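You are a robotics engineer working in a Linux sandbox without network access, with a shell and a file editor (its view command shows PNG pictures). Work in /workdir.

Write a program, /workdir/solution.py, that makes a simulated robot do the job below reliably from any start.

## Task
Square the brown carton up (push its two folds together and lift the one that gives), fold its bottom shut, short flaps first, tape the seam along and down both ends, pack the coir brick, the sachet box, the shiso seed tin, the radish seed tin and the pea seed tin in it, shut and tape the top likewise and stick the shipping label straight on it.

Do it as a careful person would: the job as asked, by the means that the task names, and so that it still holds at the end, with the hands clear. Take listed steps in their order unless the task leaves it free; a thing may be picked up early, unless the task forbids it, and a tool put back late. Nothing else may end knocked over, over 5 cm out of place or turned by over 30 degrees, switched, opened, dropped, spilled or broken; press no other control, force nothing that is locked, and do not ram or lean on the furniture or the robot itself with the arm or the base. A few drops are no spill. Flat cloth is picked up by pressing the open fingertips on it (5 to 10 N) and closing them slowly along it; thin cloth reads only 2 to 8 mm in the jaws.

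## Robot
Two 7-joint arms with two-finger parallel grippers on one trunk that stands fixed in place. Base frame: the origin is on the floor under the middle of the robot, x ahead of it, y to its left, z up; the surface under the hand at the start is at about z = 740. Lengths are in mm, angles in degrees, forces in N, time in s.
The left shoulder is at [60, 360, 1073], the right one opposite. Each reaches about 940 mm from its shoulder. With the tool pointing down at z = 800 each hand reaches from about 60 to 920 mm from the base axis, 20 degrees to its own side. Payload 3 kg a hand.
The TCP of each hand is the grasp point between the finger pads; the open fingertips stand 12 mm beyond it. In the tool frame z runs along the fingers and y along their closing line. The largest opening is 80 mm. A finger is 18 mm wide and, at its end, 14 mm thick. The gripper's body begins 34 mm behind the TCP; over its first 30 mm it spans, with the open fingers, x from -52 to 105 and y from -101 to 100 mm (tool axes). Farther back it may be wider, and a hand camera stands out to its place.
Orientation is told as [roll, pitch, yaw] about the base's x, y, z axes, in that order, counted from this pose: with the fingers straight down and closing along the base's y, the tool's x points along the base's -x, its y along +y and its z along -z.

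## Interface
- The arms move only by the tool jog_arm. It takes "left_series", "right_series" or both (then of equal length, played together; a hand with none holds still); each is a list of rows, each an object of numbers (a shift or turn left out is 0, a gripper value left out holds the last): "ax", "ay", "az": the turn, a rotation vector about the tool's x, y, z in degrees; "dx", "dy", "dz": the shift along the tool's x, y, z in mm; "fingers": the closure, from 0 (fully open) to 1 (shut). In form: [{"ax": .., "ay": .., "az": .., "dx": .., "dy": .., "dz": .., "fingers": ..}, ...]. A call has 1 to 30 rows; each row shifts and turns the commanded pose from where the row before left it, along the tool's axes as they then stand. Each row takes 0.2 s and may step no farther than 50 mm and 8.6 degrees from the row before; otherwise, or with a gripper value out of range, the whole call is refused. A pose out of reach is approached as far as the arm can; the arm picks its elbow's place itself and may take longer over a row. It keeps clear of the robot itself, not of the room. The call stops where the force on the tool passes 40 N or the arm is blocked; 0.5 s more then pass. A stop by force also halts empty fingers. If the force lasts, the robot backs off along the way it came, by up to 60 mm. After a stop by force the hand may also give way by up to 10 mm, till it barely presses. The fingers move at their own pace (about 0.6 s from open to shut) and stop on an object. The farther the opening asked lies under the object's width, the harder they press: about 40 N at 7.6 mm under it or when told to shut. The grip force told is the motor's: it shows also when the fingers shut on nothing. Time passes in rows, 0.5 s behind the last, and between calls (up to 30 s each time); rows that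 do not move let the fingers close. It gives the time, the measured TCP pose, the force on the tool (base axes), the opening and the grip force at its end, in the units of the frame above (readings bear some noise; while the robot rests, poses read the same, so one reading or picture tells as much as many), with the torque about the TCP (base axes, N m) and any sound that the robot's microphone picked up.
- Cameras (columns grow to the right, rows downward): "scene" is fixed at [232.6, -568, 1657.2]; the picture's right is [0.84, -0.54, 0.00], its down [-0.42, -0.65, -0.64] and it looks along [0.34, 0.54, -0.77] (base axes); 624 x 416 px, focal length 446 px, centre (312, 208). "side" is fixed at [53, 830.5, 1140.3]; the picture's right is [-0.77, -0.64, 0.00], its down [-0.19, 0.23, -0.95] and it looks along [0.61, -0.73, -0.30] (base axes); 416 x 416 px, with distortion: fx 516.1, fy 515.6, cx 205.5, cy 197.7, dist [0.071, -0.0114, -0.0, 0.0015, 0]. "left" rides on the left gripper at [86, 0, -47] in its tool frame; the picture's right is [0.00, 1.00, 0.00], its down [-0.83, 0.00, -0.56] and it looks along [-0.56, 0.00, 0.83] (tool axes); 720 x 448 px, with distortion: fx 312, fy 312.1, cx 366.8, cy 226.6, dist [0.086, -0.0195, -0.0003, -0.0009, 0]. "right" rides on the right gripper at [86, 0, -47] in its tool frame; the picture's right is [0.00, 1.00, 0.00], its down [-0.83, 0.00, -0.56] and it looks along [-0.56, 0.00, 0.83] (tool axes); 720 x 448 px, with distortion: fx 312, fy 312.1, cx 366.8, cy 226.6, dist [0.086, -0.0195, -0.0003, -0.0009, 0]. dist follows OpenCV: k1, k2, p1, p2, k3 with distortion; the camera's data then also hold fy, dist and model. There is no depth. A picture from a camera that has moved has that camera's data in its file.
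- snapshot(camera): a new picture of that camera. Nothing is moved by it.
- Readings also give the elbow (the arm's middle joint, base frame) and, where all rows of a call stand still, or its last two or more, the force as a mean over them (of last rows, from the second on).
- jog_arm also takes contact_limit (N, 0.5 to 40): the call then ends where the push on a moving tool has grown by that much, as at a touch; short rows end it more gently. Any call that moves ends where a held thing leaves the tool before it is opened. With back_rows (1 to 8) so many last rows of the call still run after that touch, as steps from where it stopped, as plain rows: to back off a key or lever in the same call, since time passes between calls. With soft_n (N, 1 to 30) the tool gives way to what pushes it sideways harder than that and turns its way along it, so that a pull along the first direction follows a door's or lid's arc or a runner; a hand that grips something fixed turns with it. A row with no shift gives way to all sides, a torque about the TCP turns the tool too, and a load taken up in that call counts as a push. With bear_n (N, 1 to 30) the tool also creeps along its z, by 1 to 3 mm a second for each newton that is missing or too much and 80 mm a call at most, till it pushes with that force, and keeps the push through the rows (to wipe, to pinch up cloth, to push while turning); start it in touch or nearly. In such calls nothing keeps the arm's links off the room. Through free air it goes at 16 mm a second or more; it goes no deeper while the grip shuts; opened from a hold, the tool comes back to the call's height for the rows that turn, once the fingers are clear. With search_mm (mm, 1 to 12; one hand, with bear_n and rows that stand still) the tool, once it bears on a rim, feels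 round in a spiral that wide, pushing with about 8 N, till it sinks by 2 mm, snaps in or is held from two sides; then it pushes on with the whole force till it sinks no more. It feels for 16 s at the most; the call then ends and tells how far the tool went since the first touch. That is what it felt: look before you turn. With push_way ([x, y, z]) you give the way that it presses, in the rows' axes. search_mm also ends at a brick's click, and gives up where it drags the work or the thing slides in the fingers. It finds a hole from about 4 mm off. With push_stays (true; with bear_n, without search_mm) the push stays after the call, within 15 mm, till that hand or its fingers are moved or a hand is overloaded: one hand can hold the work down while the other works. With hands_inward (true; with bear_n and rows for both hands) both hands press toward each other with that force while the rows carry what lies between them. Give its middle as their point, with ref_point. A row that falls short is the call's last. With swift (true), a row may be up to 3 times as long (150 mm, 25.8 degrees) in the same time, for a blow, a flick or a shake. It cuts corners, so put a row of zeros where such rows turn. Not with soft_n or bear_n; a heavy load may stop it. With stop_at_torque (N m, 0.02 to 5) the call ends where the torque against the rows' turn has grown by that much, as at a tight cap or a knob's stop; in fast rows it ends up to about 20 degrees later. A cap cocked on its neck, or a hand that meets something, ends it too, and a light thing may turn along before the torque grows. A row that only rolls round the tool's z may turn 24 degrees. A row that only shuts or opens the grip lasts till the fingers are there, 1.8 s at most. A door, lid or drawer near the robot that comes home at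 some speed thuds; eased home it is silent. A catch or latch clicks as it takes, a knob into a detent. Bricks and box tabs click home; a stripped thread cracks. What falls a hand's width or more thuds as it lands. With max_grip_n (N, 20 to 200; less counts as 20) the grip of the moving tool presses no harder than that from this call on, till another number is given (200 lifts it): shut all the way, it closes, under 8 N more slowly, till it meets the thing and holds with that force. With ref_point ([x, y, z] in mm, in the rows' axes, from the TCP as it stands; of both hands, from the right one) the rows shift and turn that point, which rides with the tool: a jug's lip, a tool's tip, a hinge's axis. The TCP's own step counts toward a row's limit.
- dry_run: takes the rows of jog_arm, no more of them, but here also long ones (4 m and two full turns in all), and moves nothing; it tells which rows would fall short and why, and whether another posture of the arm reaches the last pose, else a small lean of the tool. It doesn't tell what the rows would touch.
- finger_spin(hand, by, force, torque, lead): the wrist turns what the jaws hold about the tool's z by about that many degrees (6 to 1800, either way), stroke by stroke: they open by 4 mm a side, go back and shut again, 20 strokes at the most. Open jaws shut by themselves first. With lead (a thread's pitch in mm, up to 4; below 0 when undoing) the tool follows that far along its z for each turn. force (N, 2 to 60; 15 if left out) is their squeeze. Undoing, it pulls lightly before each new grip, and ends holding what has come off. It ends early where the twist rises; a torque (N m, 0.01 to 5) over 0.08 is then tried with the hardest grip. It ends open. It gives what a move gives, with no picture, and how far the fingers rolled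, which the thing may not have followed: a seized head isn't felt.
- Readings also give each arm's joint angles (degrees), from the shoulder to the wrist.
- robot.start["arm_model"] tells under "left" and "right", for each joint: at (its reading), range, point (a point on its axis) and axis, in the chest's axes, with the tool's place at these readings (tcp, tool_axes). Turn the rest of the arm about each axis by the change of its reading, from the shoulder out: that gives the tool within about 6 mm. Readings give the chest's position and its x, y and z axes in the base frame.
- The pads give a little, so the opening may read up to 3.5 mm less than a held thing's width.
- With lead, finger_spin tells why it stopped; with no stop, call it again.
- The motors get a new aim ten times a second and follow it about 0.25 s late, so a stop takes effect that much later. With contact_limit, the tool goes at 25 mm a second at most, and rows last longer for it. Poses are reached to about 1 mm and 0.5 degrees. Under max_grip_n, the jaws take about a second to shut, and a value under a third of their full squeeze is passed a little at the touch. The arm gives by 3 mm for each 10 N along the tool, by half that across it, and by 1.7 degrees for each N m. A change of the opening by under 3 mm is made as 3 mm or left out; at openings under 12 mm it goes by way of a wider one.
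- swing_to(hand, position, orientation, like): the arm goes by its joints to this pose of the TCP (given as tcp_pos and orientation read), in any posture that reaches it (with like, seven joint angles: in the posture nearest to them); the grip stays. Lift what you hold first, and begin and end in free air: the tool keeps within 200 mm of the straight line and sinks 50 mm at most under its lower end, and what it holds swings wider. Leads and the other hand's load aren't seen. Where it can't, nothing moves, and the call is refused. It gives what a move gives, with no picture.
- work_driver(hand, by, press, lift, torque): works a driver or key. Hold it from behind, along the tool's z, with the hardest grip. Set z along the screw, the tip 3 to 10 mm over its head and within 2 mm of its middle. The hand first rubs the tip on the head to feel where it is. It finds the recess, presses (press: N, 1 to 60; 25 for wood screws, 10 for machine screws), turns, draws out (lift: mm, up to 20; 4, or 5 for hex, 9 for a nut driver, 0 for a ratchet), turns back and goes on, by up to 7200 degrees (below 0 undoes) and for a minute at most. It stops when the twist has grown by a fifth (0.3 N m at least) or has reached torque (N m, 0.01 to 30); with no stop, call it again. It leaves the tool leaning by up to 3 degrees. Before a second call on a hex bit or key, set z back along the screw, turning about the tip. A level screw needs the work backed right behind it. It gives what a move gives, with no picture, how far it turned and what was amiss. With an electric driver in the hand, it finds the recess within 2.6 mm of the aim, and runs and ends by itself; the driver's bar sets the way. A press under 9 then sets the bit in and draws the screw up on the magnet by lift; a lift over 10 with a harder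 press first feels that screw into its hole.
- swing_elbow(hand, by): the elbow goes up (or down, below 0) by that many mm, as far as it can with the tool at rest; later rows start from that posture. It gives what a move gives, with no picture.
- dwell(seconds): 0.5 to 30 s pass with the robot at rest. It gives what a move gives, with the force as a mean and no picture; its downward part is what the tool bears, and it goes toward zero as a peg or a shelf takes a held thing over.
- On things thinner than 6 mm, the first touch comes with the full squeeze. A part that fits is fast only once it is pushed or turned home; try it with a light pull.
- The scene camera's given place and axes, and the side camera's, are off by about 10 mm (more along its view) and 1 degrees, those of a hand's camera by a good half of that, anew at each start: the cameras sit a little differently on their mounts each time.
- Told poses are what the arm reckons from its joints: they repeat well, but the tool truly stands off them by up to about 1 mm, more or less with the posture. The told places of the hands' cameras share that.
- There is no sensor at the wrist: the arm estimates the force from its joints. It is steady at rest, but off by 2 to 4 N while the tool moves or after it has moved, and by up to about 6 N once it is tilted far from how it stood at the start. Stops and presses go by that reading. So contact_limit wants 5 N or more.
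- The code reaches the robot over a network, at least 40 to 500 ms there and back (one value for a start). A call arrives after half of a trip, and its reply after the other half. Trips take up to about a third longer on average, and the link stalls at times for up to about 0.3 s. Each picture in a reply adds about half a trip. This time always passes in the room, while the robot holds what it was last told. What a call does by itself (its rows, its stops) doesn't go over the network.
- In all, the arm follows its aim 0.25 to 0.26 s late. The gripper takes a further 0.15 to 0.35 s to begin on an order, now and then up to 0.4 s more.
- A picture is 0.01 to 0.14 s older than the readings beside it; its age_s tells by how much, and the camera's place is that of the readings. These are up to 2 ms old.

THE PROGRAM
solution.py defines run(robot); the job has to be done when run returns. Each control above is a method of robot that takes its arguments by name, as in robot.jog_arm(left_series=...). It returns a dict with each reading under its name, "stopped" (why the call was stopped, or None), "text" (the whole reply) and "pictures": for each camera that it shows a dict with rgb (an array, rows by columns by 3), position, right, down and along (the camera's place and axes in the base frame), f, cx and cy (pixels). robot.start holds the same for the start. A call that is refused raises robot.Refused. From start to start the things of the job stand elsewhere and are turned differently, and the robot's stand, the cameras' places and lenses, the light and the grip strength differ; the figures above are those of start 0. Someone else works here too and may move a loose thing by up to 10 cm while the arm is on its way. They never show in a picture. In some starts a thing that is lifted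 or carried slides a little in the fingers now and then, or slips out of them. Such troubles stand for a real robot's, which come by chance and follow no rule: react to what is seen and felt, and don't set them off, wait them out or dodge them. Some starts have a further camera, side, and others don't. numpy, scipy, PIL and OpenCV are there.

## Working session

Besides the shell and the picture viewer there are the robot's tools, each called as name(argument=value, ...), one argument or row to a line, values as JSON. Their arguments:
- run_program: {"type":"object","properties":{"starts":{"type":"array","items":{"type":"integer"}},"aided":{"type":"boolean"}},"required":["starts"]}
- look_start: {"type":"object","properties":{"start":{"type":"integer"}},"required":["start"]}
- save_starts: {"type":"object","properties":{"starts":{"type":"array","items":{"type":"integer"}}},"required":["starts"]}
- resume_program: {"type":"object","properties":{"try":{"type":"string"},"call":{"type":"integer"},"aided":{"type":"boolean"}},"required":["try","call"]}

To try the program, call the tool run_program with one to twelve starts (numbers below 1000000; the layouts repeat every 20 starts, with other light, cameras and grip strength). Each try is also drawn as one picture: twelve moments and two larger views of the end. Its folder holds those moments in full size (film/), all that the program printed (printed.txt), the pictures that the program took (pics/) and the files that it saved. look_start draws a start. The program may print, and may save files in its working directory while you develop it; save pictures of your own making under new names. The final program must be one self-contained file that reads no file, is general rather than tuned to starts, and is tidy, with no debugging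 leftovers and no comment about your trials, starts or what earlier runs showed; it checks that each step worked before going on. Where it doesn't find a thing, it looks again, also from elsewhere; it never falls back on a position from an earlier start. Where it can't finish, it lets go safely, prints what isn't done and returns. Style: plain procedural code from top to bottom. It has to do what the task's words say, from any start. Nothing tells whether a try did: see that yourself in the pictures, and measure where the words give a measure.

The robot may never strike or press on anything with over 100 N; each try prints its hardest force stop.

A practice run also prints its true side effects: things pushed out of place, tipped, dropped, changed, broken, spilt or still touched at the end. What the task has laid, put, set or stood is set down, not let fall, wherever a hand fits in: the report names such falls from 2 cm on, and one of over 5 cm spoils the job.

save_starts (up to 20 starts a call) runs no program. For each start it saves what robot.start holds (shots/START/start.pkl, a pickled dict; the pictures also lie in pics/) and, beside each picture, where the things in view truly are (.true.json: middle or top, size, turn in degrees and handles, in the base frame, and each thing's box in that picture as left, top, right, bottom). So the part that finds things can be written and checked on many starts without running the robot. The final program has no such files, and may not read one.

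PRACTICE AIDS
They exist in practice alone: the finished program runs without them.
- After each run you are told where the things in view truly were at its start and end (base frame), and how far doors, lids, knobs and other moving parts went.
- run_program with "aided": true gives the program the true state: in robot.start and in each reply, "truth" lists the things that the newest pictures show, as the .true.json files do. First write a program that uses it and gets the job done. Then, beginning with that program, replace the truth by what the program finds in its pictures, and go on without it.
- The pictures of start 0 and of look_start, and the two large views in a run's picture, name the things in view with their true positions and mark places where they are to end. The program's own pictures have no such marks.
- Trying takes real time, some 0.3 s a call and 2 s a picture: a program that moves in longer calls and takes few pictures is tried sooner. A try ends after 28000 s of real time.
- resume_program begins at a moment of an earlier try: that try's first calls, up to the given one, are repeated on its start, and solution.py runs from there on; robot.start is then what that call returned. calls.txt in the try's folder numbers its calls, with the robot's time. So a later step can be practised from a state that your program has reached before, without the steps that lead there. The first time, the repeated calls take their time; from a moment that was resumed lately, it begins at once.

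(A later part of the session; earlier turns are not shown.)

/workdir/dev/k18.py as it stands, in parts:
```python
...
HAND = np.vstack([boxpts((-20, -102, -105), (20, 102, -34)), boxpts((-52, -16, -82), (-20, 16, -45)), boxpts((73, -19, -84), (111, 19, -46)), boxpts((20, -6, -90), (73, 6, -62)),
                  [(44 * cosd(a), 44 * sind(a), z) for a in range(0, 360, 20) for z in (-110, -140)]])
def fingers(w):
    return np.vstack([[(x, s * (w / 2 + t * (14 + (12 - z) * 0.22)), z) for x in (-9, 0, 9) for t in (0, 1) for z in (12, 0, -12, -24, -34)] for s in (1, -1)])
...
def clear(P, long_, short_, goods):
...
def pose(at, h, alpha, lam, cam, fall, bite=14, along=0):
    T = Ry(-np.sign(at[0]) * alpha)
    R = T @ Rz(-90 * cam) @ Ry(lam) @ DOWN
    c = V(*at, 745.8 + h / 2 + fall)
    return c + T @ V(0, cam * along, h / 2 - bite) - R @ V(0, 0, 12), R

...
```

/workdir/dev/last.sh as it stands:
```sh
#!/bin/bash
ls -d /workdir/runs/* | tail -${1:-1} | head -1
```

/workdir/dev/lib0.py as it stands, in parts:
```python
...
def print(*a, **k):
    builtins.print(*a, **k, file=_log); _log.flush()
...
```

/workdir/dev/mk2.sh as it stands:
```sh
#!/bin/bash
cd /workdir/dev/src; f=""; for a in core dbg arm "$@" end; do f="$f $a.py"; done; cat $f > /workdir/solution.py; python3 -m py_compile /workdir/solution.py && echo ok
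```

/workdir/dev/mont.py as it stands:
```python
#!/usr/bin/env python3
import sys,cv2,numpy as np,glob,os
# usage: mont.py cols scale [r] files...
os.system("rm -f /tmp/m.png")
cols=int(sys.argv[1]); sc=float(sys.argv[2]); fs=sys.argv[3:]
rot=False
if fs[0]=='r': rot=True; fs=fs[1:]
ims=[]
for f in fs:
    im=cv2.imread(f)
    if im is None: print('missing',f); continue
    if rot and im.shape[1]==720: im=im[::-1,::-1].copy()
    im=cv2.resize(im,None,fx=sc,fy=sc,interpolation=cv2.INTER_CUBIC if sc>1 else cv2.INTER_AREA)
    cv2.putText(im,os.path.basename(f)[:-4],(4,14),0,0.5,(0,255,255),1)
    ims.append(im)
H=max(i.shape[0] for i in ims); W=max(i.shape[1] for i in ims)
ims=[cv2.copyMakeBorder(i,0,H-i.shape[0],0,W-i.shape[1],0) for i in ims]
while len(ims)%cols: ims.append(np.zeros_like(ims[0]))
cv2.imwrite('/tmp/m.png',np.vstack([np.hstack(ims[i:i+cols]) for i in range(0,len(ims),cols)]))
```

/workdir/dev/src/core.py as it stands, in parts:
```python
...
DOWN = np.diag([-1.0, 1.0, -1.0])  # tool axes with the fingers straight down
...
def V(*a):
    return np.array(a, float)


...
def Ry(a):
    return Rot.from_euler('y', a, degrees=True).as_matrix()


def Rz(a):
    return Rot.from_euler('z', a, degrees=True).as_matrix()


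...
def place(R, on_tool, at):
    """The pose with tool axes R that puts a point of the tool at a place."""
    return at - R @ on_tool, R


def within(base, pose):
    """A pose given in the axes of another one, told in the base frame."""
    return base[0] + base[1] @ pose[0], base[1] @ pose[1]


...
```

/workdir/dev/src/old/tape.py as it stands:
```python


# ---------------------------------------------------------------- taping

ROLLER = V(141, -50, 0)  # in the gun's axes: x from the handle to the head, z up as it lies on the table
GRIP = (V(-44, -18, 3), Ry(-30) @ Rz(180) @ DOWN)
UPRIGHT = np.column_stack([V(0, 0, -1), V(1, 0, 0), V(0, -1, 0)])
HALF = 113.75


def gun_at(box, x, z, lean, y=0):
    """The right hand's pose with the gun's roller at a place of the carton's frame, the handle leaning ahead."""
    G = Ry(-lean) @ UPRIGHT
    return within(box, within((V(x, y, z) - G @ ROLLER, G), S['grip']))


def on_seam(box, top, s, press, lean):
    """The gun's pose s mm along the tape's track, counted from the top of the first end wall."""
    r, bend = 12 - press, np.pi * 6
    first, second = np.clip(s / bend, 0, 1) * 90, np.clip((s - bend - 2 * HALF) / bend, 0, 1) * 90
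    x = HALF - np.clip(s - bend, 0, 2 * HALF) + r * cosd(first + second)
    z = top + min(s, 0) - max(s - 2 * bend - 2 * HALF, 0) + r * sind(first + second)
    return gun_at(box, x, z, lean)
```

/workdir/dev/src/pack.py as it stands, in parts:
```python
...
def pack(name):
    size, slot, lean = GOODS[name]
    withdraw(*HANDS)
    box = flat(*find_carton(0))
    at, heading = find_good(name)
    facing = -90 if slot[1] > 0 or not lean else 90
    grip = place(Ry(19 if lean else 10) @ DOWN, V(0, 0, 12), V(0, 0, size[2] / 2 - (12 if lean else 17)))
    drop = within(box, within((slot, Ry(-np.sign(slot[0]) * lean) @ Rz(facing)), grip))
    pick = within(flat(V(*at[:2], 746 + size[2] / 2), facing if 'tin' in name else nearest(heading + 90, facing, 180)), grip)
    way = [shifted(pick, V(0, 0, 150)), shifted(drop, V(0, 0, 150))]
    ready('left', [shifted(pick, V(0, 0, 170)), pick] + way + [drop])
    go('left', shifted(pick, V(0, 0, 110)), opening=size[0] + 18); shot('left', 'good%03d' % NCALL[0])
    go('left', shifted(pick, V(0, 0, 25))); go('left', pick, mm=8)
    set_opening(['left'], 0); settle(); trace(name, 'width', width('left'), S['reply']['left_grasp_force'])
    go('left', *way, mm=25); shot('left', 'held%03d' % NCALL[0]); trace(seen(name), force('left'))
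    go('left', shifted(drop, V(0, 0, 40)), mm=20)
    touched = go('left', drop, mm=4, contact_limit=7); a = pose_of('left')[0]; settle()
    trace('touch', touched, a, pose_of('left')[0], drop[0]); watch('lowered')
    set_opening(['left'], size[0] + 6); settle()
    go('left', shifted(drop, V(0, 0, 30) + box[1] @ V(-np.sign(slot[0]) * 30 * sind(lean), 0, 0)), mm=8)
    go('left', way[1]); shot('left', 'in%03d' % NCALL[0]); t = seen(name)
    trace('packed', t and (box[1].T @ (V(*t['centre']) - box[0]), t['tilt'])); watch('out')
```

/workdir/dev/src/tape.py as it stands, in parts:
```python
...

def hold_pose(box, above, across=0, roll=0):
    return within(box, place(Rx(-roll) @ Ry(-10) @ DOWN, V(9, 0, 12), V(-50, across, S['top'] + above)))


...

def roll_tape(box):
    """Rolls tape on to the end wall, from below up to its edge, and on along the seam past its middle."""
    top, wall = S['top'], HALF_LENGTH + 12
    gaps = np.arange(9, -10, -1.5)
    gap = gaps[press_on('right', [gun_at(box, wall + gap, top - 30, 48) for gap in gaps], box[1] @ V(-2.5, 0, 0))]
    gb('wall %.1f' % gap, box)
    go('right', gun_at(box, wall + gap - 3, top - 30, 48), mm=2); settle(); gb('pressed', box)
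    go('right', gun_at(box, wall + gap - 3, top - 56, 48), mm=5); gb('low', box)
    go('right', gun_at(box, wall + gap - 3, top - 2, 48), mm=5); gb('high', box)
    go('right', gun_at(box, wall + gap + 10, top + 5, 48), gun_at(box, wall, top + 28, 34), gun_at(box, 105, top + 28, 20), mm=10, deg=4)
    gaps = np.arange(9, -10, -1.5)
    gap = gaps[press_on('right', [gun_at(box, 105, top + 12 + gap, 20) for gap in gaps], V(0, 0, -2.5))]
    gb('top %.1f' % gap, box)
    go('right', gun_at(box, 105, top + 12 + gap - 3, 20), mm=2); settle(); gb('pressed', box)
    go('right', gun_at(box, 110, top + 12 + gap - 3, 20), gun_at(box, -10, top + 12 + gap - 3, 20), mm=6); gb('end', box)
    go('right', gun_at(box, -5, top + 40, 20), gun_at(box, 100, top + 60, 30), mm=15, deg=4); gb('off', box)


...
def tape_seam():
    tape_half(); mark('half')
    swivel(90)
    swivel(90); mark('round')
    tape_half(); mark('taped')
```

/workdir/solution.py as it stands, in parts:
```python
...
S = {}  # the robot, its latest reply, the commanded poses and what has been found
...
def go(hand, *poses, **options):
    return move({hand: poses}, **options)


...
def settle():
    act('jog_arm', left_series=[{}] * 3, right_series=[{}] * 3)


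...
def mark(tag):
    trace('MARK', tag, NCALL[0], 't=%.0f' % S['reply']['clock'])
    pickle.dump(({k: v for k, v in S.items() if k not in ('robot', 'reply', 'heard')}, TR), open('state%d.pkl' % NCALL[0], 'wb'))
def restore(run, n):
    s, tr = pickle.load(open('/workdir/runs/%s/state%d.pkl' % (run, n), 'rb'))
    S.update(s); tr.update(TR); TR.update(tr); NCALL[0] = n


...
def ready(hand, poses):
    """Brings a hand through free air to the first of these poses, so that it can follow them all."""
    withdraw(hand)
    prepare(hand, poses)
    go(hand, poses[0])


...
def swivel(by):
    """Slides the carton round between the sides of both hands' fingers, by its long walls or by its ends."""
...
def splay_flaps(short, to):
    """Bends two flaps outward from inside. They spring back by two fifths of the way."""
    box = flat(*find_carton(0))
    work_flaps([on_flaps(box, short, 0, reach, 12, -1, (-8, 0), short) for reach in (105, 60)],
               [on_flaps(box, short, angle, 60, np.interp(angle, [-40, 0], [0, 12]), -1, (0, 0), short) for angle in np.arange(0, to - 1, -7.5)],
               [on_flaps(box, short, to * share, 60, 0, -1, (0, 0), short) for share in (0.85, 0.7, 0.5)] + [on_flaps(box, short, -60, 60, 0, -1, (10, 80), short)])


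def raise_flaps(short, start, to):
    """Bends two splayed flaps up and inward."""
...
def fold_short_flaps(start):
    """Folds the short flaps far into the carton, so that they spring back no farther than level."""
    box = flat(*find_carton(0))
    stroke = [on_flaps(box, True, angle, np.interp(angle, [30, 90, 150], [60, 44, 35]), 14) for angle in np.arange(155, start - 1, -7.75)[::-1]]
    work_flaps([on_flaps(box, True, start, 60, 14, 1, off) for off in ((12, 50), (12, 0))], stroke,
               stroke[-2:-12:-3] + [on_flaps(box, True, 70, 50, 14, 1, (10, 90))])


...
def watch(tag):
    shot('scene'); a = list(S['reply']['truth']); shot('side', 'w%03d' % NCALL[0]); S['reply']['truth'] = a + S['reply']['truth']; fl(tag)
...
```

```bash
cd $(/workdir/dev/last.sh); grep -v swung log.txt | cut -c1-230 | tail -90
```

```text
carton [549.7  18.    0. ] -1.0
ready left direct 30/sh
ready right direct 19/q4
caged #648 t=1062 c=[551.0, 95.0, 792.0] yaw -1.0 tilt 90 [90.9] baT=36 frT=36 leT=86 riT=91 | FL[1.6 3.9 0.7] FR[ 1.1 -2.5  1.4]
turned #651 t=1067 c=[612.0, 55.0, 792.0] yaw -49.0 tilt 90 [90.9] baT=36 frT=35 leT=86 riT=91 | FL[1.9 2.2 0.4] FR[-1.6 -0.6  1. ]
squeezed #655 t=1071 c=[613.0, 54.0, 792.0] yaw -50.0 tilt 90 [90.9] baB=90 baT=36 frT=36 leT=87 riT=91 | FL[3.5 3.5 0.3] FR[-4.4 -2.5  1.5]
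open #658 t=1074 c=[613.0, 54.0, 792.0] yaw -50.0 tilt 90 [90.9] baB=90 baT=24 frT=30 leT=86 riT=91 | FL[ 0.9 -0.9  0.6] FR[1.7 1.7 1.7]
MARK round 659 t=1077
carton [554.    4.5   0. ] -50.0
ready right direct 19/q4
gun None
ready left direct 30/sh
caught #673 t=1100 c=[591.0, 45.0, 792.0] yaw -41.0 tilt 90 [90.9] baT=24 frB=90 frT=30 leB=90 leT=86 riB=90 riT=91 | FL[ 0.  -0.5  1.2] FR[0.6 1.7 0.9]
held #677 t=1105 c=[573.0, 36.0, 792.0] yaw -35.0 tilt 90 [90.9] baT=56 frB=90 frT=56 leB=90 leT=90 riB=90 riT=90 | FL[-1.4  2.1  7.5] FR[0.8 2.2 0.9]
ready right direct -99/jp
   best 22/jp
   plan 17 1 26
 qL [  6.  23.  26. 130. -17.  21.  -5.] qR [  14.  -12.   -4.  151.  -24.   12. -150.]
gripped #685 roller [334.6 -44.2 769.1] F [-0.5  0.4  5. ] Ty 0.28 w 21.9 gun [-1.7 -1.  -0.3] FL [-1.6  0.1  6.8] [573, 36] -35 
grip 19.9
near #689 roller [170.8   0.1 855.4] F [-1.8 -0.2 -1. ] Ty -0.08 w 21.9 gun [-1.8 -0.3  0. ] FL [-0.5 -0.3  5.9] [573, 36] -35 
 qL [  6.  23.  26. 130. -17.  21.  -4.] qR [-16.  33.  17. 104.  87.  52. -80.]
wall 4.5 #694 roller [132.    1.4 815.4] F [ 3.1  0.9 -1.6] Ty -0.29 w 21.9 gun [-1.7 -0.5  0.4] FL [-0.4 -0.   5.7] [573, 36] -35 
pressed #696 roller [130.9   0.7 814.4] F [ 3.4  2.1 -1.6] Ty -0.53 w 21.9 gun [-1.8 -0.5  0. ] FL [-1.6 -0.4  5.8] [573, 37] -35 ['rip']
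low #697 roller [130.9   0.5 788.8] F [ 4.4  3.  -0.9] Ty -0.54 w 21.9 gun [-1.4  0.2 -0.1] FL [-2.4 -0.6  6.6] [572, 37] -35 ['rip, snap, rip']
   #698 t=1149 ['heard: snap, rip, rip']
high #698 roller [130.    0.3 841.7] F [ 3.   1.8 -2.4] Ty -0.37 w 21.9 gun [-2.3  0.2 -0.1] FL [-2.  -0.5  5.9] [572, 37] -35 ['snap, rip, rip']
top -7.5 #711 roller [102.7  -0.3 852.4] F [-1.2 -0.   1.8] Ty 0.25 w 21.9 gun [-0.8 -0.8  0.4] FL [-1.5 -0.4  5.6] [572, 37] -35 
pressed #713 roller [101.8  -0.2 850.2] F [-1.8 -0.1  3.8] Ty 0.57 w 21.9 gun [-0.8 -1.   0.4] FL [-1.4 -0.1  5.8] [572, 37] -35 
   #714 t=1182 ['stops so far: 1, the hardest at 42 N', 'stopped in row 22 (right hand): the force on the tool passed its limit at 42 N (the readings are from after the stop); the commanded pose is now the measured one']
    ~~~~~~~~~^^^^^
  File "solution.py", line 671, in roll_tape
    go('right', gun_at(box, 110, top + 12 + gap - 3, 20), gun_at(box, -10, top + 12 + gap - 3, 20), mm=6); gb('end', box)
    ~~^^^^^^^^^^^^^^^^^^^^^^^^^^^^^^^^^^^^^^^^^^^^^^^^^^^^^^^^^^^^^^^^^^^^^^^^^^^^^^^^^^^^^^^^^^^^^^^^^^^
  File "solution.py", line 157, in go
    return move({hand: poses}, **options)
  File "solution.py", line 150, in move
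    raise Trouble(reply['stopped'] or 'a hand fell short of its aim')
<run_path>.Trouble: stopped in row 22 (right hand): the force on the tool passed its limit at 42 N (the readings are from after the stop); the commanded pose is now the measured one

TROUBLE stopped in row 22 (right hand): the force on the tool passed its limit at 42 N (the readings are from after the stop); the commanded pose is now the measured one
 qL [  4.  22.  28. 131. -14.  22.  -6.] qR [   0.    8.   27.  125.  125.   19. -121.]
 #714 t=1182 c=[557.0, 63.0, 792.0] yaw -25.0 tilt 90 [91.7] baT=48 frB=90 frT=48 leT=88 riT=116 | FL[-0.8  2.4  6.7] FR[ 3.6 -2.9  0.2]
left [525.8  42.8 863.4] [-1.5, -9.7, -49.0]
right [ 619.7  -87.4 1019.7] [30.7, -56.0, 11.0]
```

```bash
cd $(/workdir/dev/last.sh); python3 /workdir/dev/mont.py 3 1.2 w657.png w672.png w676.png; ls film
```

```text
00_1048s.png
01_1049s.png
02_1062s.png
03_1067s.png
04_1071s.png
05_1075s.png
06_1077s.png
07_1100s.png
08_1106s.png
09_1164s.png
10_1184s.png
11_1185s.png
```

View /tmp/m.png

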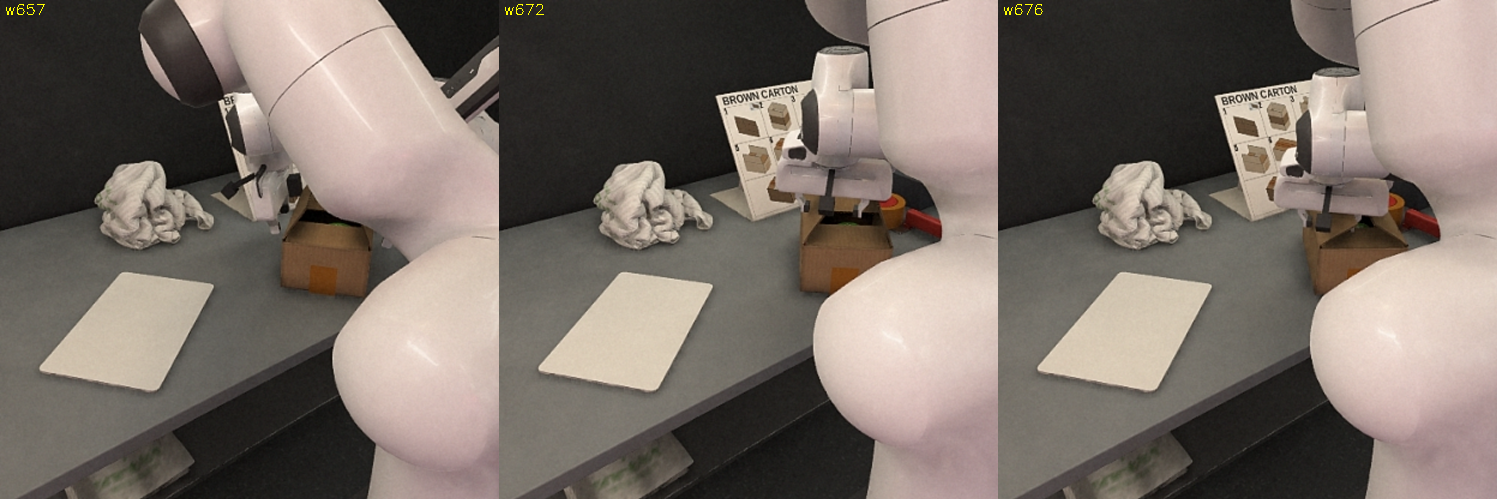

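```bash
cd /workdir/dev; cat k17.py; echo ------; cat k18.py
```

```text
exec(open('off2.py').read())
np.set_printoptions(precision=1)
def boxpts(lo, hi, step=7):
    g = [np.linspace(a, b, max(int((b - a) / step) + 1, 2)) for a, b in zip(lo, hi)]
    P = np.stack(np.meshgrid(*g, indexing='ij'), -1).reshape(-1, 3)
    return P[((P == lo) | (P == hi)).any(1)]
HAND = np.vstack([boxpts((-20, -102, -105), (20, 102, -34)), boxpts((-52, -16, -82), (-20, 16, -45)), boxpts((73, -19, -84), (111, 19, -46)), boxpts((20, -6, -90), (73, 6, -62)),
                  [(44 * cosd(a), 44 * sind(a), z) for a in range(0, 360, 20) for z in (-110, -140)]])
def fingers(w):
    return np.vstack([[(x, s * (w / 2 + t * (14 + (12 - z) * 0.22)), z) for x in (-9, 0, 9) for t in (0, 1) for z in (12, 0, -12, -24, -34)] for s in (1, -1)])
def seg(u, z, a, b):
    d = np.subtract(b, a); t = np.clip(((u - a[0]) * d[0] + (z - a[1]) * d[1]) / (d @ d), 0, 1)
    return np.hypot(u - a[0] - t * d[0], z - a[1] - t * d[1]) - 1.75
def clear(P, long_, short_, goods):
    x, y, z = abs(P[:, 0]), abs(P[:, 1]), P[:, 2]; out = []
    for u, v, h, zt, ang, half in ((y, x, 77, 845, long_, 114), (x, y, 112, 841, short_, 78)):
        d = np.minimum(seg(u, z, (h, 740), (h, zt)), seg(u, z, (h, zt), (h + 75 * sind(ang), zt + 75 * cosd(ang))))
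        under = (u > h) & (u < h + 75 * sind(ang)) & (z < zt + (u - h) / np.tan(np.radians(max(ang, 1)))) | ((u > h) & (z < zt))
        d = np.where(under, -d, d)
        out.append(np.where(v > half, np.hypot(np.maximum(d, 0), v - half), d).min())
    for g in goods:
        if len(g) == 3: dh = np.hypot(P[:, 0] - g[0], P[:, 1] - g[1]) - 27
        else: dh = np.maximum(abs(P[:, 0] - g[0]) - g[3], abs(P[:, 1] - g[1]) - g[4])
        out.append(np.maximum(dh, z - g[2]).min())
    return min(out)
def search(at, r, h, w, psis, long_, short_, goods, taus=(10, 15, 20, 25), lam=(0,), gap=3, depth=14):
    for tau in taus:
        best = (-99,)
        for psi in psis:
            for az in range(0, 360, 15):
              for l in lam:
                T = Rot.from_rotvec(np.radians(tau) * V(-sind(az), cosd(az), 0)).as_matrix()   # leans toward az
                R = T @ Rz(psi) @ Ry(l) @ DOWN
                c = V(*at, 745.5 + gap + r * sind(tau) + h / 2 * cosd(tau))
                p = c + T @ V(0, 0, h / 2 - depth + 12)
                k = clear(np.vstack([HAND, fingers(w + 8)]) @ R.T + p, long_, short_, goods)
                if k > best[0]: best = (round(k, 1), psi, az, l, p)
        print('   tau', tau, best)
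for long_, short_ in ((78, 0), (78, 50), (50, 50)):
    print('flaps', long_, short_, 'tin at (-30,30), coir beside'); search((-30, 30), 27, 40, 54, range(0, 360, 10), long_, short_, [(29, 0, 781, 26, 50), (-30, -30, 787)], lam=(0, -15))
    print('  coir at (29,0)'); search((29, 0), 26, 34, 52, (90, 270), long_, short_, [], lam=(0, -10, -20))
------
exec(open('off2.py').read())
np.set_printoptions(precision=1)
def boxpts(lo, hi, step=7):
    g = [np.linspace(a, b, max(int((b - a) / step) + 1, 2)) for a, b in zip(lo, hi)]
    P = np.stack(np.meshgrid(*g, indexing='ij'), -1).reshape(-1, 3)
    return P[((P == lo) | (P == hi)).any(1)]
HAND = np.vstack([boxpts((-20, -102, -105), (20, 102, -34)), boxpts((-52, -16, -82), (-20, 16, -45)), boxpts((73, -19, -84), (111, 19, -46)), boxpts((20, -6, -90), (73, 6, -62)),
                  [(44 * cosd(a), 44 * sind(a), z) for a in range(0, 360, 20) for z in (-110, -140)]])
def fingers(w):
    return np.vstack([[(x, s * (w / 2 + t * (14 + (12 - z) * 0.22)), z) for x in (-9, 0, 9) for t in (0, 1) for z in (12, 0, -12, -24, -34)] for s in (1, -1)])
def seg(u, z, a, b):
    d = np.subtract(b, a); t = np.clip(((u - a[0]) * d[0] + (z - a[1]) * d[1]) / (d @ d), 0, 1)
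    return np.hypot(u - a[0] - t * d[0], z - a[1] - t * d[1]) - 1.75
def clear(P, long_, short_, goods):
    x, y, z = abs(P[:, 0]), abs(P[:, 1]), P[:, 2]; out = []
    for u, v, h, zt, ang, half in ((y, x, 77, 845, long_, 114), (x, y, 112, 841, short_, 78)):
        d = np.minimum(seg(u, z, (h, 740), (h, zt)), seg(u, z, (h, zt), (h + 75 * sind(ang), zt + 75 * cosd(ang))))
        under = (u > h) & (u < h + 75 * sind(ang)) & (z < zt + (u - h) / np.tan(np.radians(max(ang, 1)))) | ((u > h) & (z < zt))
        d = np.where(under, -d, d)
        out.append(np.where(v > half, np.hypot(np.maximum(d, 0), v - half), d).min())
    for g in goods:
        if len(g) == 3: dh = np.hypot(P[:, 0] - g[0], P[:, 1] - g[1]) - 27
        else: dh = np.maximum(abs(P[:, 0] - g[0]) - g[3], abs(P[:, 1] - g[1]) - g[4])
        out.append(np.maximum(dh, z - g[2]).min())
    return np.array(out)

def pose(at, h, alpha, lam, cam, fall, bite=14, along=0):
    T = Ry(-np.sign(at[0]) * alpha)
    R = T @ Rz(-90 * cam) @ Ry(lam) @ DOWN
    c = V(*at, 745.8 + h / 2 + fall)
    return c + T @ V(0, cam * along, h / 2 - bite) - R @ V(0, 0, 12), R

for name, xs, y, h, w, cam, goods in (('coir', (31, 35), -21, 34, 52, -1, []), ('sachet', (-36, -40, -44), -29, 30, 48, -1, [(35, -21, 783, 26, 50)]), ('tin', (-24, -27), 45, 40, 54, 1, [(35, -21, 783, 26, 50), (-42, -29, 779, 24, 42.5)])):
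    for fall in (13, 17):
        res = []
        for x in xs:
          for alpha in (13, 16, 19, 22):
            for lam in (12, 16, 20, 25):
              for along in ((-10, 0, 10) if name != 'tin' else (0,)):
                p, R = pose((x, y), h, alpha, lam, cam, fall, 11, along=along)
                k = clear(np.vstack([HAND, fingers(w + 7)]) @ R.T + p, 75, 73, goods)
                res.append((k.min().round(1), x, alpha, lam, along, k, p))
        print(name, fall); [print('   ', *r) for r in sorted(res, key=lambda r: -r[0])[:4]]
```

```bash
cd /workdir/dev; python3 - <<'E'
src=open('k18.py').read().split("def pose(at")[0]
exec(src)
GOODS = {
    'coir brick': (V(52, 100, 34), V(28, 21, 775), 19),
    'sachet box': (V(48, 85, 30), V(-40, 28, 775), 19),
    'shiso seed tin': (V(54, 54, 40), V(-26, -45, 778), 14),
    'radish seed tin': (V(54, 54, 40), V(-6, 45, 800), 0),
    'pea seed tin': (V(54, 54, 40), V(0, -13, 803), 0),
}
for name,(size,slot,lean) in GOODS.items():
    facing = -90 if slot[1] > 0 or not lean else 90
    for lam in (19,25) if lean else (10,19):
        grip = place(Ry(lam) @ DOWN, V(0, 0, 12), V(0, 0, size[2] / 2 - (12 if lean else 17)))
        p,R = within((slot, Ry(-np.sign(slot[0]) * lean) @ Rz(facing)), grip)
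        out=[]
        for long_ in (0,30,40,50,55,62,75):
            k=min(clear(np.vstack([HAND, fingers(size[0] + 7)]) @ R.T + p+V(0,0,dz), long_, 73, [])[0] for dz in (0,20,40,60,80))
            out.append(round(k))
        print(name,lam,out, [round(clear(np.vstack([HAND, fingers(size[0] + 7)]) @ R.T + p, 50, s, [])[1]) for s in (50,60,73)])
E
```

```text
coir brick 19 [-1, -17, -12, -6, -4, -2, 3] [4, 5, 5]
coir brick 25 [-2, -4, -1, 3, 5, 9, 9] [1, 1, 1]
sachet box 19 [-1, -24, -19, -12, -9, -4, -1] [-2, -1, -1]
sachet box 25 [-2, -11, -6, -1, 0, 4, 7] [-5, -3, -1]
shiso seed tin 19 [-1, -18, -20, -14, -9, -2, 6] [1, 2, 3]
shiso seed tin 25 [-2, -16, -11, -2, 0, 6, 12] [1, 1, -1]
radish seed tin 10 [-2, -16, -13, -8, -5, -1, 14] [4, 4, 4]
radish seed tin 19 [-1, -6, -4, 1, 7, 16, 22] [2, 2, 2]
pea seed tin 10 [-1, 5, 6, 6, 7, 7, 7] [10, 10, 10]
pea seed tin 19 [-2, -2, -2, -2, -2, -2, -1] [8, 8, 8]
```

```bash
cd /workdir/dev/src; cat t10.py | head -30; python3 - <<'E'
s=open('tape.py').read()
a=s.index('def hold_pose'); b=s.index('def roll_tape')
s=s[:a]+'''def hold_pose(box, above):
    return within(box, place(Ry(-10) @ DOWN, V(9, 0, 12), V(-50, 0, S['top'] + above)))


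def hold_shut(box):
    """Presses both long flaps down with the open fingers of the left hand."""
    ready('left', [hold_pose(box, 120), hold_pose(box, -8)])
    go('left', hold_pose(box, 80), hold_pose(box, 20), opening=80, mm=8); watch('caught')
    go('left', hold_pose(box, -7.5), opening=64, mm=4); settle(); watch('held')


'''+s[b:]
open('tape.py','w').write(s)
s=open('pack.py').read()
s=s.replace("Ry(19 if lean else 10)","Ry(22 if lean else 15)").replace("V(28, 21, 775)","V(28, 21, 776)").replace("V(-40, 28, 775)","V(-40, 28, 776)").replace("V(-26, -45, 778)","V(-26, -45, 779)")
open('pack.py','w').write(s)
E
cat > t9.py <<'E'
def trial():
    restore('075_start16', 404)
    splay_flaps(False, -120)
    splay_flaps(True, -127.5); mark('splayed')
    for name in GOODS: pack(name)
    mark('packed')
    raise_flaps(True, -73, 8); mark('raised')
    fold_short_flaps(-15); mark('short')
    raise_flaps(False, -70, 95); mark('long')
    swivel(-50); mark('round')
    tape_seam()
E
../mk2.sh square carry flaps tape pack aid t9; grep -A8 "def trial" /workdir/runs/076_start16/solution.py
```

```text
def state(tag):
    shot('scene'); a = list(S['reply']['truth']); shot('side', 'w%03d' % NCALL[0]); S['reply']['truth'] = a + S['reply']['truth']
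    c = V(*T('brown carton')['centre']); seen = {x['name'][13:] for x in S['reply']['truth']}
    trace(tag, 'front', c[1:], [(n, T(n)['pivot'][1:], T(n)['now']) for n in ('back wall', 'right wall', 'left wall') if n in seen], 'L', pose_of('left')[0][1:], force('left')[1:], 'R', pose_of('right')[0][1:], force('right')[1:])
def trial():
    survey(); sheet = find_sheet()
    both([on_folds(sheet, 0.5, 0.5, -110, 200, -8)], opening=48)
    both([on_folds(sheet, 0.5, 0.5, -110, 8, -8)], mm=15)
    both([on_folds(sheet, 0.5, 0.5, -110, 8, 11)], mm=3); fl('pushed')
    both([opened_by(sheet, angle) for angle in [3, 4.5, 6, 8, 10, 12, 14.5, 17, 20, 23, 26] + [30]], mm=8); state('30'); last = 30
    for a in (45, 60, 75, 90, 105, 120, 130, 135):
        both([opened_by(sheet, b) for b in range(max(last + 5, a - 10), a + 1, 5)], mm=8); state(a); last = a
    act('dwell', seconds=4); state('held')
    for t in np.linspace(0, 1, 5)[1:]:
        both([on_folds(sheet, 85 - 3 * u, 50 - 38 * u, 15, 5, 2) for u in (t - .125, t)], mm=8); state(t)
    aside = sheet[1] @ V(0, 1, 0)
    both([(shifted(S['left'], 45 * aside), shifted(S['right'], -25 * aside))], mm=5); state('let go')
    both([(shifted(S['left'], 60 * aside + V(0, 0, 60)), shifted(S['right'], -100 * aside + V(0, 0, 230)))]); state('free')
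ok
def trial():
    restore('075_start16', 404)
    splay_flaps(False, -135)
    splay_flaps(True, -127); mark('splayed')
    for name in GOODS: pack(name)
    mark('packed')


def run(robot):
```

resume_program(
  try="075_start16",
  call=404,
  aided=true,
)

```text
start 16: the program ran to its end; ended at 1318 s after 396 calls; force stops 1, the hardest at 45 N; side effects: kit carton back top is still touched; kit carton front top is still touched; kit carton is still touched; picture: runs/081_start16/film.png
truly, at the start (base frame, mm): brown carton middle [560.0, 105.0, 742.0], turned -90.0 degrees; coir brick middle [514.0, 429.0, 763.0], turned 44.0 degrees; brown carton inside top [515.0, 105.0, 818.0], turned -90.0 degrees; sachet box middle [606.0, 323.0, 761.0], turned 37.0 degrees; shiso seed tin middle [691.0, 368.0, 766.0], turned 33.0 degrees; radish seed tin middle [631.0, 438.0, 766.0], turned 43.0 degrees; pea seed tin middle [571.0, 507.0, 766.0], turned 53.0 degrees; shipping label middle [622.0, -400.0, 815.0], turned -90.0 degrees; brown carton back bottom flap middle [471.0, -45.0, 751.0], turned to 0.0 degrees (shut 90.0, open 0.0); brown carton right bottom flap middle [475.0, -80.0, 744.0], turned to -0.0 degrees (shut 90.0, open 0.0); brown carton back wall middle [560.0, -45.0, 751.0], turned to 178.0 degrees (shut 90.0, open 0.0); brown carton right wall middle [560.0, -80.0, 744.0], turned to 2.0 degrees (shut 90.0, open 0.0); picking board middle [595.0, 406.0, 743.0], turned 41.0 degrees; brown carton back top flap middle [649.0, -45.0, 751.0], turned to 0.0 degrees (shut 90.0, open 0.0); brown carton right top flap middle [645.0, -80.0, 744.0], turned to -0.0 degrees (shut 90.0, open 0.0); brown carton front bottom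 flap middle [471.0, 105.0, 742.0], turned to 0.0 degrees (shut 90.0, open 0.0)
truly, at the end (base frame, mm): brown carton middle [472.0, -70.0, 792.0], turned 126.0 degrees; shipping label middle [622.0, -400.0, 815.0], turned -90.0 degrees; brown carton right top flap middle [491.0, 36.0, 838.0], turned to 91.6 degrees (shut 90.0, open 0.0); brown carton front top flap middle [503.0, -48.0, 843.0], turned to 90.2 degrees (shut 90.0, open 0.0); brown carton back top flap middle [564.0, 0.0, 843.0], turned to 90.3 degrees (shut 90.0, open 0.0); red tape gun middle [591.0, -234.0, 769.0], turned 1.0 degrees; brown carton right wall middle [468.0, 66.0, 792.0], turned to 89.0 degrees (shut 90.0, open 0.0); brown carton back wall middle [595.0, 22.0, 792.0], turned to 91.0 degrees (shut 90.0, open 0.0); brown carton left top flap middle [577.0, -84.0, 839.0], turned to 90.0 degrees (shut 90.0, open 0.0); brown carton left wall middle [600.0, -114.0, 792.0], turned to 89.0 degrees (shut 90.0, open 0.0); brown carton left bottom flap middle [577.0, -84.0, 745.0], turned to 89.7 degrees (shut 90.0, open 0.0); label feeder middle [655.0, -400.0, 777.0], turned -90.0 degrees; carton leaflet middle [885.0, -190.0, 873.0], turned -90.0 degrees; picking board middle [595.0, 406.0, 743.0], turned 41.0 degrees
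truly, parts that move: brown carton back bottom flap turns from 90 (shut) to 0 (open) degrees: 0 at the start, 0 to 90 on the way, 89.9 at the end; brown carton right bottom flap turns from 90 (shut) to 0 (open) degrees: -0 at the start, -0 to 89.8 on the way, 89.7 at the end; brown carton back wall turns from 90 (shut) to 0 (open) degrees: 178 at the start, 90.9 to 178 on the way, 91 at the end; brown carton right wall turns from 90 (shut) to 0 (open) degrees: 2 at the start, 2 to 89.1 on the way, 89 at the end; brown carton back top flap turns from 90 (shut) to 0 (open) degrees: 0 at the start, -115.9 to 90.3 on the way, 90.3 at the end; brown carton right top flap turns from 90 (shut) to 0 (open) degrees: -0 at the start, -124.1 to 156.3 on the way, 91.6 at the end; brown carton front bottom flap turns from 90 (shut) to 0 (open) degrees: 0 at the start, 0 to 90.1 on the way, 90 at the end; brown carton front top flap turns from 90 (shut) to 0 (open) degrees: 0.6 at the start, -115 to 90.3 on the way, 90.2 at the end
```

```bash
cd $(/workdir/dev/last.sh); grep -v "swung\|^ready\|  best\|  plan\|^{'name\|^carton\|^ qL" log.txt | cut -c1-200 | tail -110
```

```text
pushed #416 t=689 c=[557.0, 93.0, 793.0] yaw 0.0 tilt 90 [91.0] baB=90 baT=-116 frB=90 frT=-114 leB=90 riB=90 | FL[-0.6  4.8  5.5] FR[ 0.1 -0.5  6.1]
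left #420 t=697 c=[557.0, 93.0, 792.0] yaw 0.0 tilt 90 [91.0] baB=90 baT=-68 frB=90 frT=-67 | FL[ 1.3 -0.1 -0.5] FR[ 0.9 -0.2 -0.2]
pushed #432 t=720 c=[557.0, 94.0, 792.0] yaw -1.0 tilt 90 [91.0] baB=90 frB=90 leB=90 leT=-124 riB=90 riT=-124 | FL[0.7 1.6 5.5] FR[-2.2  1.4  2. ]
left #436 t=728 c=[556.0, 93.0, 792.0] yaw -1.0 tilt 90 [91.0] baT=-67 frT=-66 leB=90 leT=-73 riB=90 riT=-73 | FL[-0.2 -0.7 -0.5] FR[0.9 1.3 0.1]
MARK splayed 436 t=728
coir brick width 51.6 20.1
touch False [575.8  31.5 794. ] [575.8  31.6 794.2] [577.7  32.1 791.2]
lowered #456 t=759 c=[556.0, 93.0, 792.0] yaw -1.0 tilt 90 [91.0] baB=90 frB=90 frT=-66 leB=90 riB=90 | FL[0.6 1.  1.7] FR[-0.1  0.5  0.5]
packed (array([ 29. ,  19.5, 763. ]), 6)
out #463 t=766 c=[556.0, 93.0, 792.0] yaw -1.0 tilt 90 [91.0] baT=-67 frB=90 frT=-66 leT=-73 riT=-73 | FL[0.4 0.6 0.2] FR[0.9 1.3 0.5]
sachet box width 47.0 19.9
touch False [518.2  39.  792.4] [518.3  39.2 792.5] [519.7  40.1 789.4]
lowered #483 t=796 c=[556.0, 93.0, 792.0] yaw -1.0 tilt 90 [91.0] baB=90 frB=90 frT=-66 leB=90 leT=-73 riB=90 | FL[-0.3 -0.4  2. ] FR[ 0.3  0.8 -0.6]
packed (array([-46.1,  27.2, 762. ]), 0)
out #490 t=804 c=[556.0, 93.0, 792.0] yaw -1.0 tilt 90 [91.0] baT=-67 frB=90 frT=-66 leB=90 leT=-73 riT=-73 | FL[ 0.2 -1.1  0.5] FR[0.7 0.6 0.9]
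shiso seed tin width 52.4 19.9
touch False [534.7 -23.8 797. ] [534.7 -23.7 797.2] [532.6 -24.1 797.6]
lowered #513 t=841 c=[556.0, 93.0, 792.0] yaw -1.0 tilt 90 [91.0] baB=90 baT=-67 frB=90 leB=90 riB=90 | FL[ 0.4 -1.  -0.4] FR[ 0.5  0.1 -0.1]
packed (array([-24.9, -45.5, 766. ]), 7)
out #520 t=848 c=[556.0, 93.0, 792.0] yaw -1.0 tilt 90 [91.0] baB=90 baT=-67 frT=-66 leT=-73 riT=-73 | FL[ 0.6 -0.4  0.6] FR[0.4 0.9 0.4]
radish seed tin width 52.4 20.0
touch False [551.7  59.1 814.5] [551.7  59.  814.8] [549.4  58.  814.6]
lowered #540 t=883 c=[556.0, 93.0, 792.0] yaw -1.0 tilt 90 [91.0] baB=90 frB=90 frT=-66 leB=90 riB=90 | FL[-0.3  0.2  1.9] FR[1.7 0.8 0.3]
packed (array([ -4.5,  45.9, 798. ]), 3)
out #547 t=890 c=[556.0, 93.0, 792.0] yaw -1.0 tilt 90 [91.0] baT=-67 frB=90 frT=-66 leT=-73 riT=-73 | FL[-0.2  0.7  0.1] FR[1.6 0.8 0. ]
pea seed tin width 52.7 20.2
touch False [556.8   2.4 819.2] [557.    2.  819.2] [554.4  -0.1 817.6]
lowered #567 t=923 c=[556.0, 93.0, 792.0] yaw -1.0 tilt 90 [91.0] baB=90 baT=-67 frB=90 leB=90 riB=90 | FL[0.9 0.9 5.5] FR[1.  1.2 0. ]
packed (array([  3.5, -10. , 803. ]), 8)
out #574 t=931 c=[556.0, 93.0, 792.0] yaw -1.0 tilt 90 [91.0] baB=90 baT=-67 frT=-66 leT=-73 riT=-73 | FL[-0.7 -0.3  0.7] FR[0.6 0.9 0.2]
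MARK packed 574 t=931
pushed #587 t=957 c=[554.0, 94.0, 792.0] yaw 0.0 tilt 90 [89.0] baT=-67 frT=-66 leB=90 leT=6 riB=90 riT=8 | FL[2.3 0.7 0.6] FR[-0.8  0.4 -0.2]
left #591 t=965 c=[554.0, 94.0, 792.0] yaw 0.0 tilt 90 [91.0] baT=-67 frT=-66 leT=-13 riB=90 riT=-12 | FL[-0.8  0.2 -0.4] FR[ 0.3 -0.1  0.2]
MARK raised 591 t=965
pushed #605 t=992 c=[552.0, 94.0, 792.0] yaw 0.0 tilt 90 [91.0] baB=90 frB=90 leT=144 riB=90 riT=156 | FL[-5.2 -0.2  3.6] FR[8.5 0.2 8.2]
left #609 t=1000 c=[552.0, 94.0, 792.0] yaw 0.0 tilt 90 [91.0] baT=-67 frB=90 frT=-66 leT=85 riB=90 riT=93 | FL[ 0.6  0.3 -0.5] FR[ 1.2  0.1 -0.1]
MARK short 609 t=1000
pushed #625 t=1031 c=[553.0, 92.0, 792.0] yaw -1.0 tilt 90 [90.9] baB=90 baT=88 frT=86 leB=90 leT=90 riT=92 | FL[ 0.4 -3.3  8.8] FR[0.6 4.1 9.1]
left #629 t=1039 c=[553.0, 92.0, 792.0] yaw -1.0 tilt 90 [90.9] baB=90 baT=40 frT=38 leB=90 leT=87 riT=92 | FL[1.2 0.1 0.3] FR[0.4 0.2 0.7]
MARK long 629 t=1039
caged #641 t=1051 c=[554.0, 92.0, 792.0] yaw -1.0 tilt 90 [90.9] baT=40 frT=38 leT=87 riT=92 | FL[-0.4  2.3  0.2] FR[0.8 1.  0.4]
turned #644 t=1057 c=[608.0, 60.0, 792.0] yaw -50.0 tilt 90 [90.9] baT=40 frT=38 leT=87 riT=92 | FL[2.1 1.8 0.6] FR[ 0.6 -0.8  0.8]
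squeezed #648 t=1061 c=[609.0, 60.0, 792.0] yaw -50.0 tilt 90 [90.9] baB=90 baT=40 frT=38 leT=87 riT=92 | FL[3.7 3.3 0.4] FR[-3.3 -3.9  0.8]
open #651 t=1064 c=[609.0, 60.0, 792.0] yaw -50.0 tilt 90 [90.9] baB=90 baT=40 frT=38 leT=87 riT=92 | FL[-0.4 -0.4  0.7] FR[1.1 1.  1.7]
MARK round 652 t=1066
gun None
caught #666 t=1088 c=[609.0, 60.0, 792.0] yaw -50.0 tilt 90 [90.9] baB=90 baT=58 frB=90 frT=58 leB=90 leT=88 riB=90 riT=92 | FL[-1.4  0.7  6.4] FR[0.2 1.7 0.7]
held #670 t=1092 c=[609.0, 60.0, 792.0] yaw -50.0 tilt 90 [90.9] baB=90 baT=90 frB=90 frT=90 leB=90 leT=90 riB=90 riT=92 | FL[ 0.5  1.4 14.8] FR[0.1 1.5 0.5]
gripped #678 roller [341.5 -45.6 767.2] F [-2.   1.5  4.5] Ty -0.09 w 21.9 gun [-1.3 -0.6  0.6] FL [-0.8  1.2 14.7] [609, 60] -50 
grip 19.7
near #682 roller [171.3  -0.6 853.8] F [-0.9 -0.8 -0.8] Ty -0.10 w 21.9 gun [-0.8 -0.7  0.4] FL [-0.9  1.  14.6] [609, 60] -50 
wall -3.0 #692 roller [126.3   0.2 813.6] F [ 3.8  0.9 -0.7] Ty -0.63 w 22.1 gun [-0.4 -0.5  0.5] FL [-1.6  0.9 15.2] [609, 60] -50 ['rip']
pressed #694 roller [124.   1. 813.] F [ 5.2  0.6 -0.3] Ty -0.64 w 22.4 gun [-0.6  0.7  1.1] FL [-1.7  1.1 15.2] [609, 60] -50 
low #695 roller [123.7   0.4 788.2] F [ 4.3  0.7 -0.8] Ty -0.43 w 22.4 gun [-0.8  0.9  0.6] FL [-2.4  0.9 15.7] [609, 60] -50 ['rip, snap, rip']
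   #696 t=1145 ['heard: snap, rip, rip']
high #696 roller [122.7   0.3 840.4] F [ 2.7  0.1 -2.8] Ty -0.44 w 22.7 gun [-1.   1.1  1.3] FL [-1.7  1.1 15.3] [609, 60] -50 ['snap, rip, rip']
top -3.0 #706 roller [101.7   1.9 856.7] F [0.1 0.9 3.9] Ty 0.47 w 21.9 gun [ 0.5 -0.3  1.7] FL [-1.1  1.2 15. ] [609, 60] -50 ['rip']
pressed #708 roller [100.7   1.5 855.6] F [0.6 0.8 6.5] Ty 0.73 w 21.9 gun [ 0.  -1.2  0.5] FL [-0.9  1.4 14.9] [609, 60] -50 
end #709 roller [-15.3   2.2 854.8] F [0.1 1.1 4.4] Ty 0.58 w 22.1 gun [ 0.1 -0.7  0.8] FL [-1.   1.2 14.8] [609, 60] -50 ['rip, rip, rip']
   #710 t=1176 ['heard: snap']
off #710 roller [ 98.7   1.4 904.9] F [-2.9  0.3 -2.7] Ty 0.09 w 21.9 gun [-0.2 -0.6  0.3] FL [-1.1  1.  15.2] [609, 60] -50 ['snap']
back #713 roller [339.7 -45.5 781.8] F [-0.5  0.7 -2.3] Ty 0.30 w 21.9 gun [-0.2 -1.1  0.9] FL [-1.1  1.3 14.7] [609, 60] -50 
released #719 t=1198 c=[609.0, 60.0, 792.0] yaw -50.0 tilt 90 [91.0] baB=90 baT=90 frB=90 frT=90 leT=90 riT=92 | FL[-0.1  0.3 -0.5] FR[-0.2  1.9  1.3]
MARK half 721 t=1200
caged #733 t=1220 c=[609.0, 60.0, 792.0] yaw -50.0 tilt 90 [91.0] baB=90 baT=90 frT=90 leT=90 riB=90 riT=92 | FL[2.9 2.7 1. ] FR[-3.4 -2.6  0.4]
turned #736 t=1227 c=[505.0, 54.0, 792.0] yaw 40.0 tilt 90 [91.0] baT=90 frT=90 leT=90 riB=90 riT=92 | FL[-1.5  4.4 -0.3] FR[ 2.7 -3.   0.3]
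squeezed #740 t=1231 c=[505.0, 53.0, 792.0] yaw 40.0 tilt 90 [91.0] baT=90 frT=90 leT=90 riB=90 riT=92 | FL[-6.1  9.1  0.3] FR[ 5.6 -6.7  1.1]
open #743 t=1234 c=[505.0, 53.0, 792.0] yaw 40.0 tilt 90 [91.0] baT=90 frT=90 leT=90 riB=90 riT=92 | FL[ 0.7 -0.6  0.4] FR[ 0.6 -0.5  0.4]
caged #756 t=1253 c=[506.0, 53.0, 792.0] yaw 39.0 tilt 90 [91.0] baB=90 baT=90 frB=90 frT=90 leT=90 riT=92 | FL[2.7 2.4 0. ] FR[-1.6 -1.5  0.2]
turned #759 t=1261 c=[471.0, -70.0, 792.0] yaw 125.0 tilt 90 [91.0] baB=90 baT=90 frB=90 frT=90 leT=90 riT=92 | FL[-1.7  4.5  0. ] FR[ 1.3 -2.3  0.2]
squeezed #763 t=1265 c=[471.0, -72.0, 792.0] yaw 126.0 tilt 90 [91.0] baB=90 baT=90 frB=90 frT=90 leT=90 riT=92 | FL[-3.9  7.8  0.5] FR[ 4.2 -5.4  0. ]
open #766 t=1268 c=[471.0, -71.0, 792.0] yaw 126.0 tilt 90 [91.0] baB=90 baT=90 frB=90 frT=90 leT=90 riT=92 | FL[ 0.1 -0.3  0. ] FR[0.6 0.5 1.2]
MARK round 767 t=1270
gun ([591.0, -234.0, 769.0], 1.0)
caught #784 t=1292 c=[471.0, -71.0, 792.0] yaw 126.0 tilt 90 [91.0] baT=90 frT=90 leT=90 riT=92 | FL[-1.   1.2  1.5] FR[-1.2  0.7  1.9]
held #788 t=1297 c=[471.0, -71.0, 792.0] yaw 126.0 tilt 90 [91.0] baT=90 frT=90 leT=90 riT=92 | FL[-2.   4.9 19.8] FR[-1.   0.7  1.7]
   #796 t=1315 ['stops so far: 1, the hardest at 45 N', 'stopped in row 8 (right hand): the force on the tool passed its limit at 45 N (the readings are from after the stop); the commanded pose is now
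    ~~~~~~~~~^^
  File "solution.py", line 689, in tape_half
    go('right', pick, mm=6)
    ~~^^^^^^^^^^^^^^^^^^^^^
  File "solution.py", line 157, in go
    return move({hand: poses}, **options)
  File "solution.py", line 150, in move
    raise Trouble(reply['stopped'] or 'a hand fell short of its aim')
<run_path>.Trouble: stopped in row 8 (right hand): the force on the tool passed its limit at 45 N (the readings are from after the stop); the commanded pose is now the measured one

TROUBLE stopped in row 8 (right hand): the force on the tool passed its limit at 45 N (the readings are from after the stop); the commanded pose is now the measured one
 #796 t=1315 c=[472.0, -70.0, 792.0] yaw 126.0 tilt 90 [91.0] baT=90 frT=90 leT=90 riT=92 | FL[-0.9  0.1  6.9] FR[0.6 2.2 1.8]
left [509.6   7.4 858.8] [0.0, -10.3, -53.6]
right [ 549.7 -247.   800.4] [-7.2, 29.6, 178.5]
```

```bash
cd /workdir/dev; cat lay2.py | head -40; python3 - <<'E'
import pickle, numpy as np
T=pickle.load(open('truth_all.pkl','rb'))
print(type(T), list(T.keys())[:3] if isinstance(T,dict) else len(T))
t=T[0] if not isinstance(T,dict) else T[list(T)[0]]
print({k:(v if not isinstance(v,dict) else {a:b for a,b in v.items() if a in('centre','yaw','size')}) for k,v in t.items() if 'carton ' not in k})
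E
```

```text
import json, glob, numpy as np, pickle
np.set_printoptions(precision=0, suppress=True, linewidth=220)
ALL = {}
for n in range(20):
    T = {}
    for f in glob.glob('/workdir/shots/%d/pics/*.true.json' % n):
        j = json.load(open(f))
        for t in (j if isinstance(j, list) else j.get('things', j.get('truth'))): T[t['name']] = t
    ALL[n] = T
    L = T.get('shipping label'); g = T.get('red tape gun')
    s = '%2d L %s gun %s |' % (n, L and np.array(L['centre'][:2]), g and np.array(g['centre'][:2]))
    spot = np.array([np.clip(560, L['centre'][0] - 70, L['centre'][0] + 15), (g['centre'][1] if g else L['centre'][1] + 180) + 250]) if L else np.zeros(2)
    for k in ('coir brick', 'sachet box', 'shiso seed tin', 'radish seed tin', 'pea seed tin'):
        t = T.get(k); s += ' %s %s%s' % (k[:2], t and np.array(t['centre'][:2]) - spot, t and (' %.0f' % t['yaw'] if 'tin' not in k else ''))
    print(s, 'board', T.get('picking board', {}).get('yaw'))
pickle.dump(ALL, open('/workdir/dev/truth_all.pkl', 'wb'))
<class 'dict'> [0, 1, 2]
{'brown carton': {'centre': [589.0, 55.0, 742.0], 'size': [220.0, 101.0, 4.0], 'yaw': -93.0}, 'coir brick': {'centre': [550.0, 404.0, 763.0], 'size': [52.0, 100.0, 34.0], 'yaw': 35.0}, 'sachet box': {'centre': [625.0, 286.0, 761.0], 'size': [48.0, 85.0, 30.0], 'yaw': 28.0}, 'shiso seed tin': {'centre': [716.0, 318.0, 766.0], 'size': [54.0, 54.0, 40.0], 'yaw': 24.0}, 'radish seed tin': {'centre': [667.0, 395.0, 766.0], 'size': [54.0, 54.0, 40.0], 'yaw': 34.0}, 'pea seed tin': {'centre': [617.0, 473.0, 766.0], 'size': [54.0, 54.0, 40.0], 'yaw': 44.0}, 'shipping label': {'centre': [639.0, -457.0, 815.0], 'size': [76.0, 100.0, 0.0], 'yaw': -101.0}, 'picking board': {'centre': [626.0, 369.0, 743.0], 'size': [190.0, 280.0, 6.0], 'yaw':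 32.0}}
```

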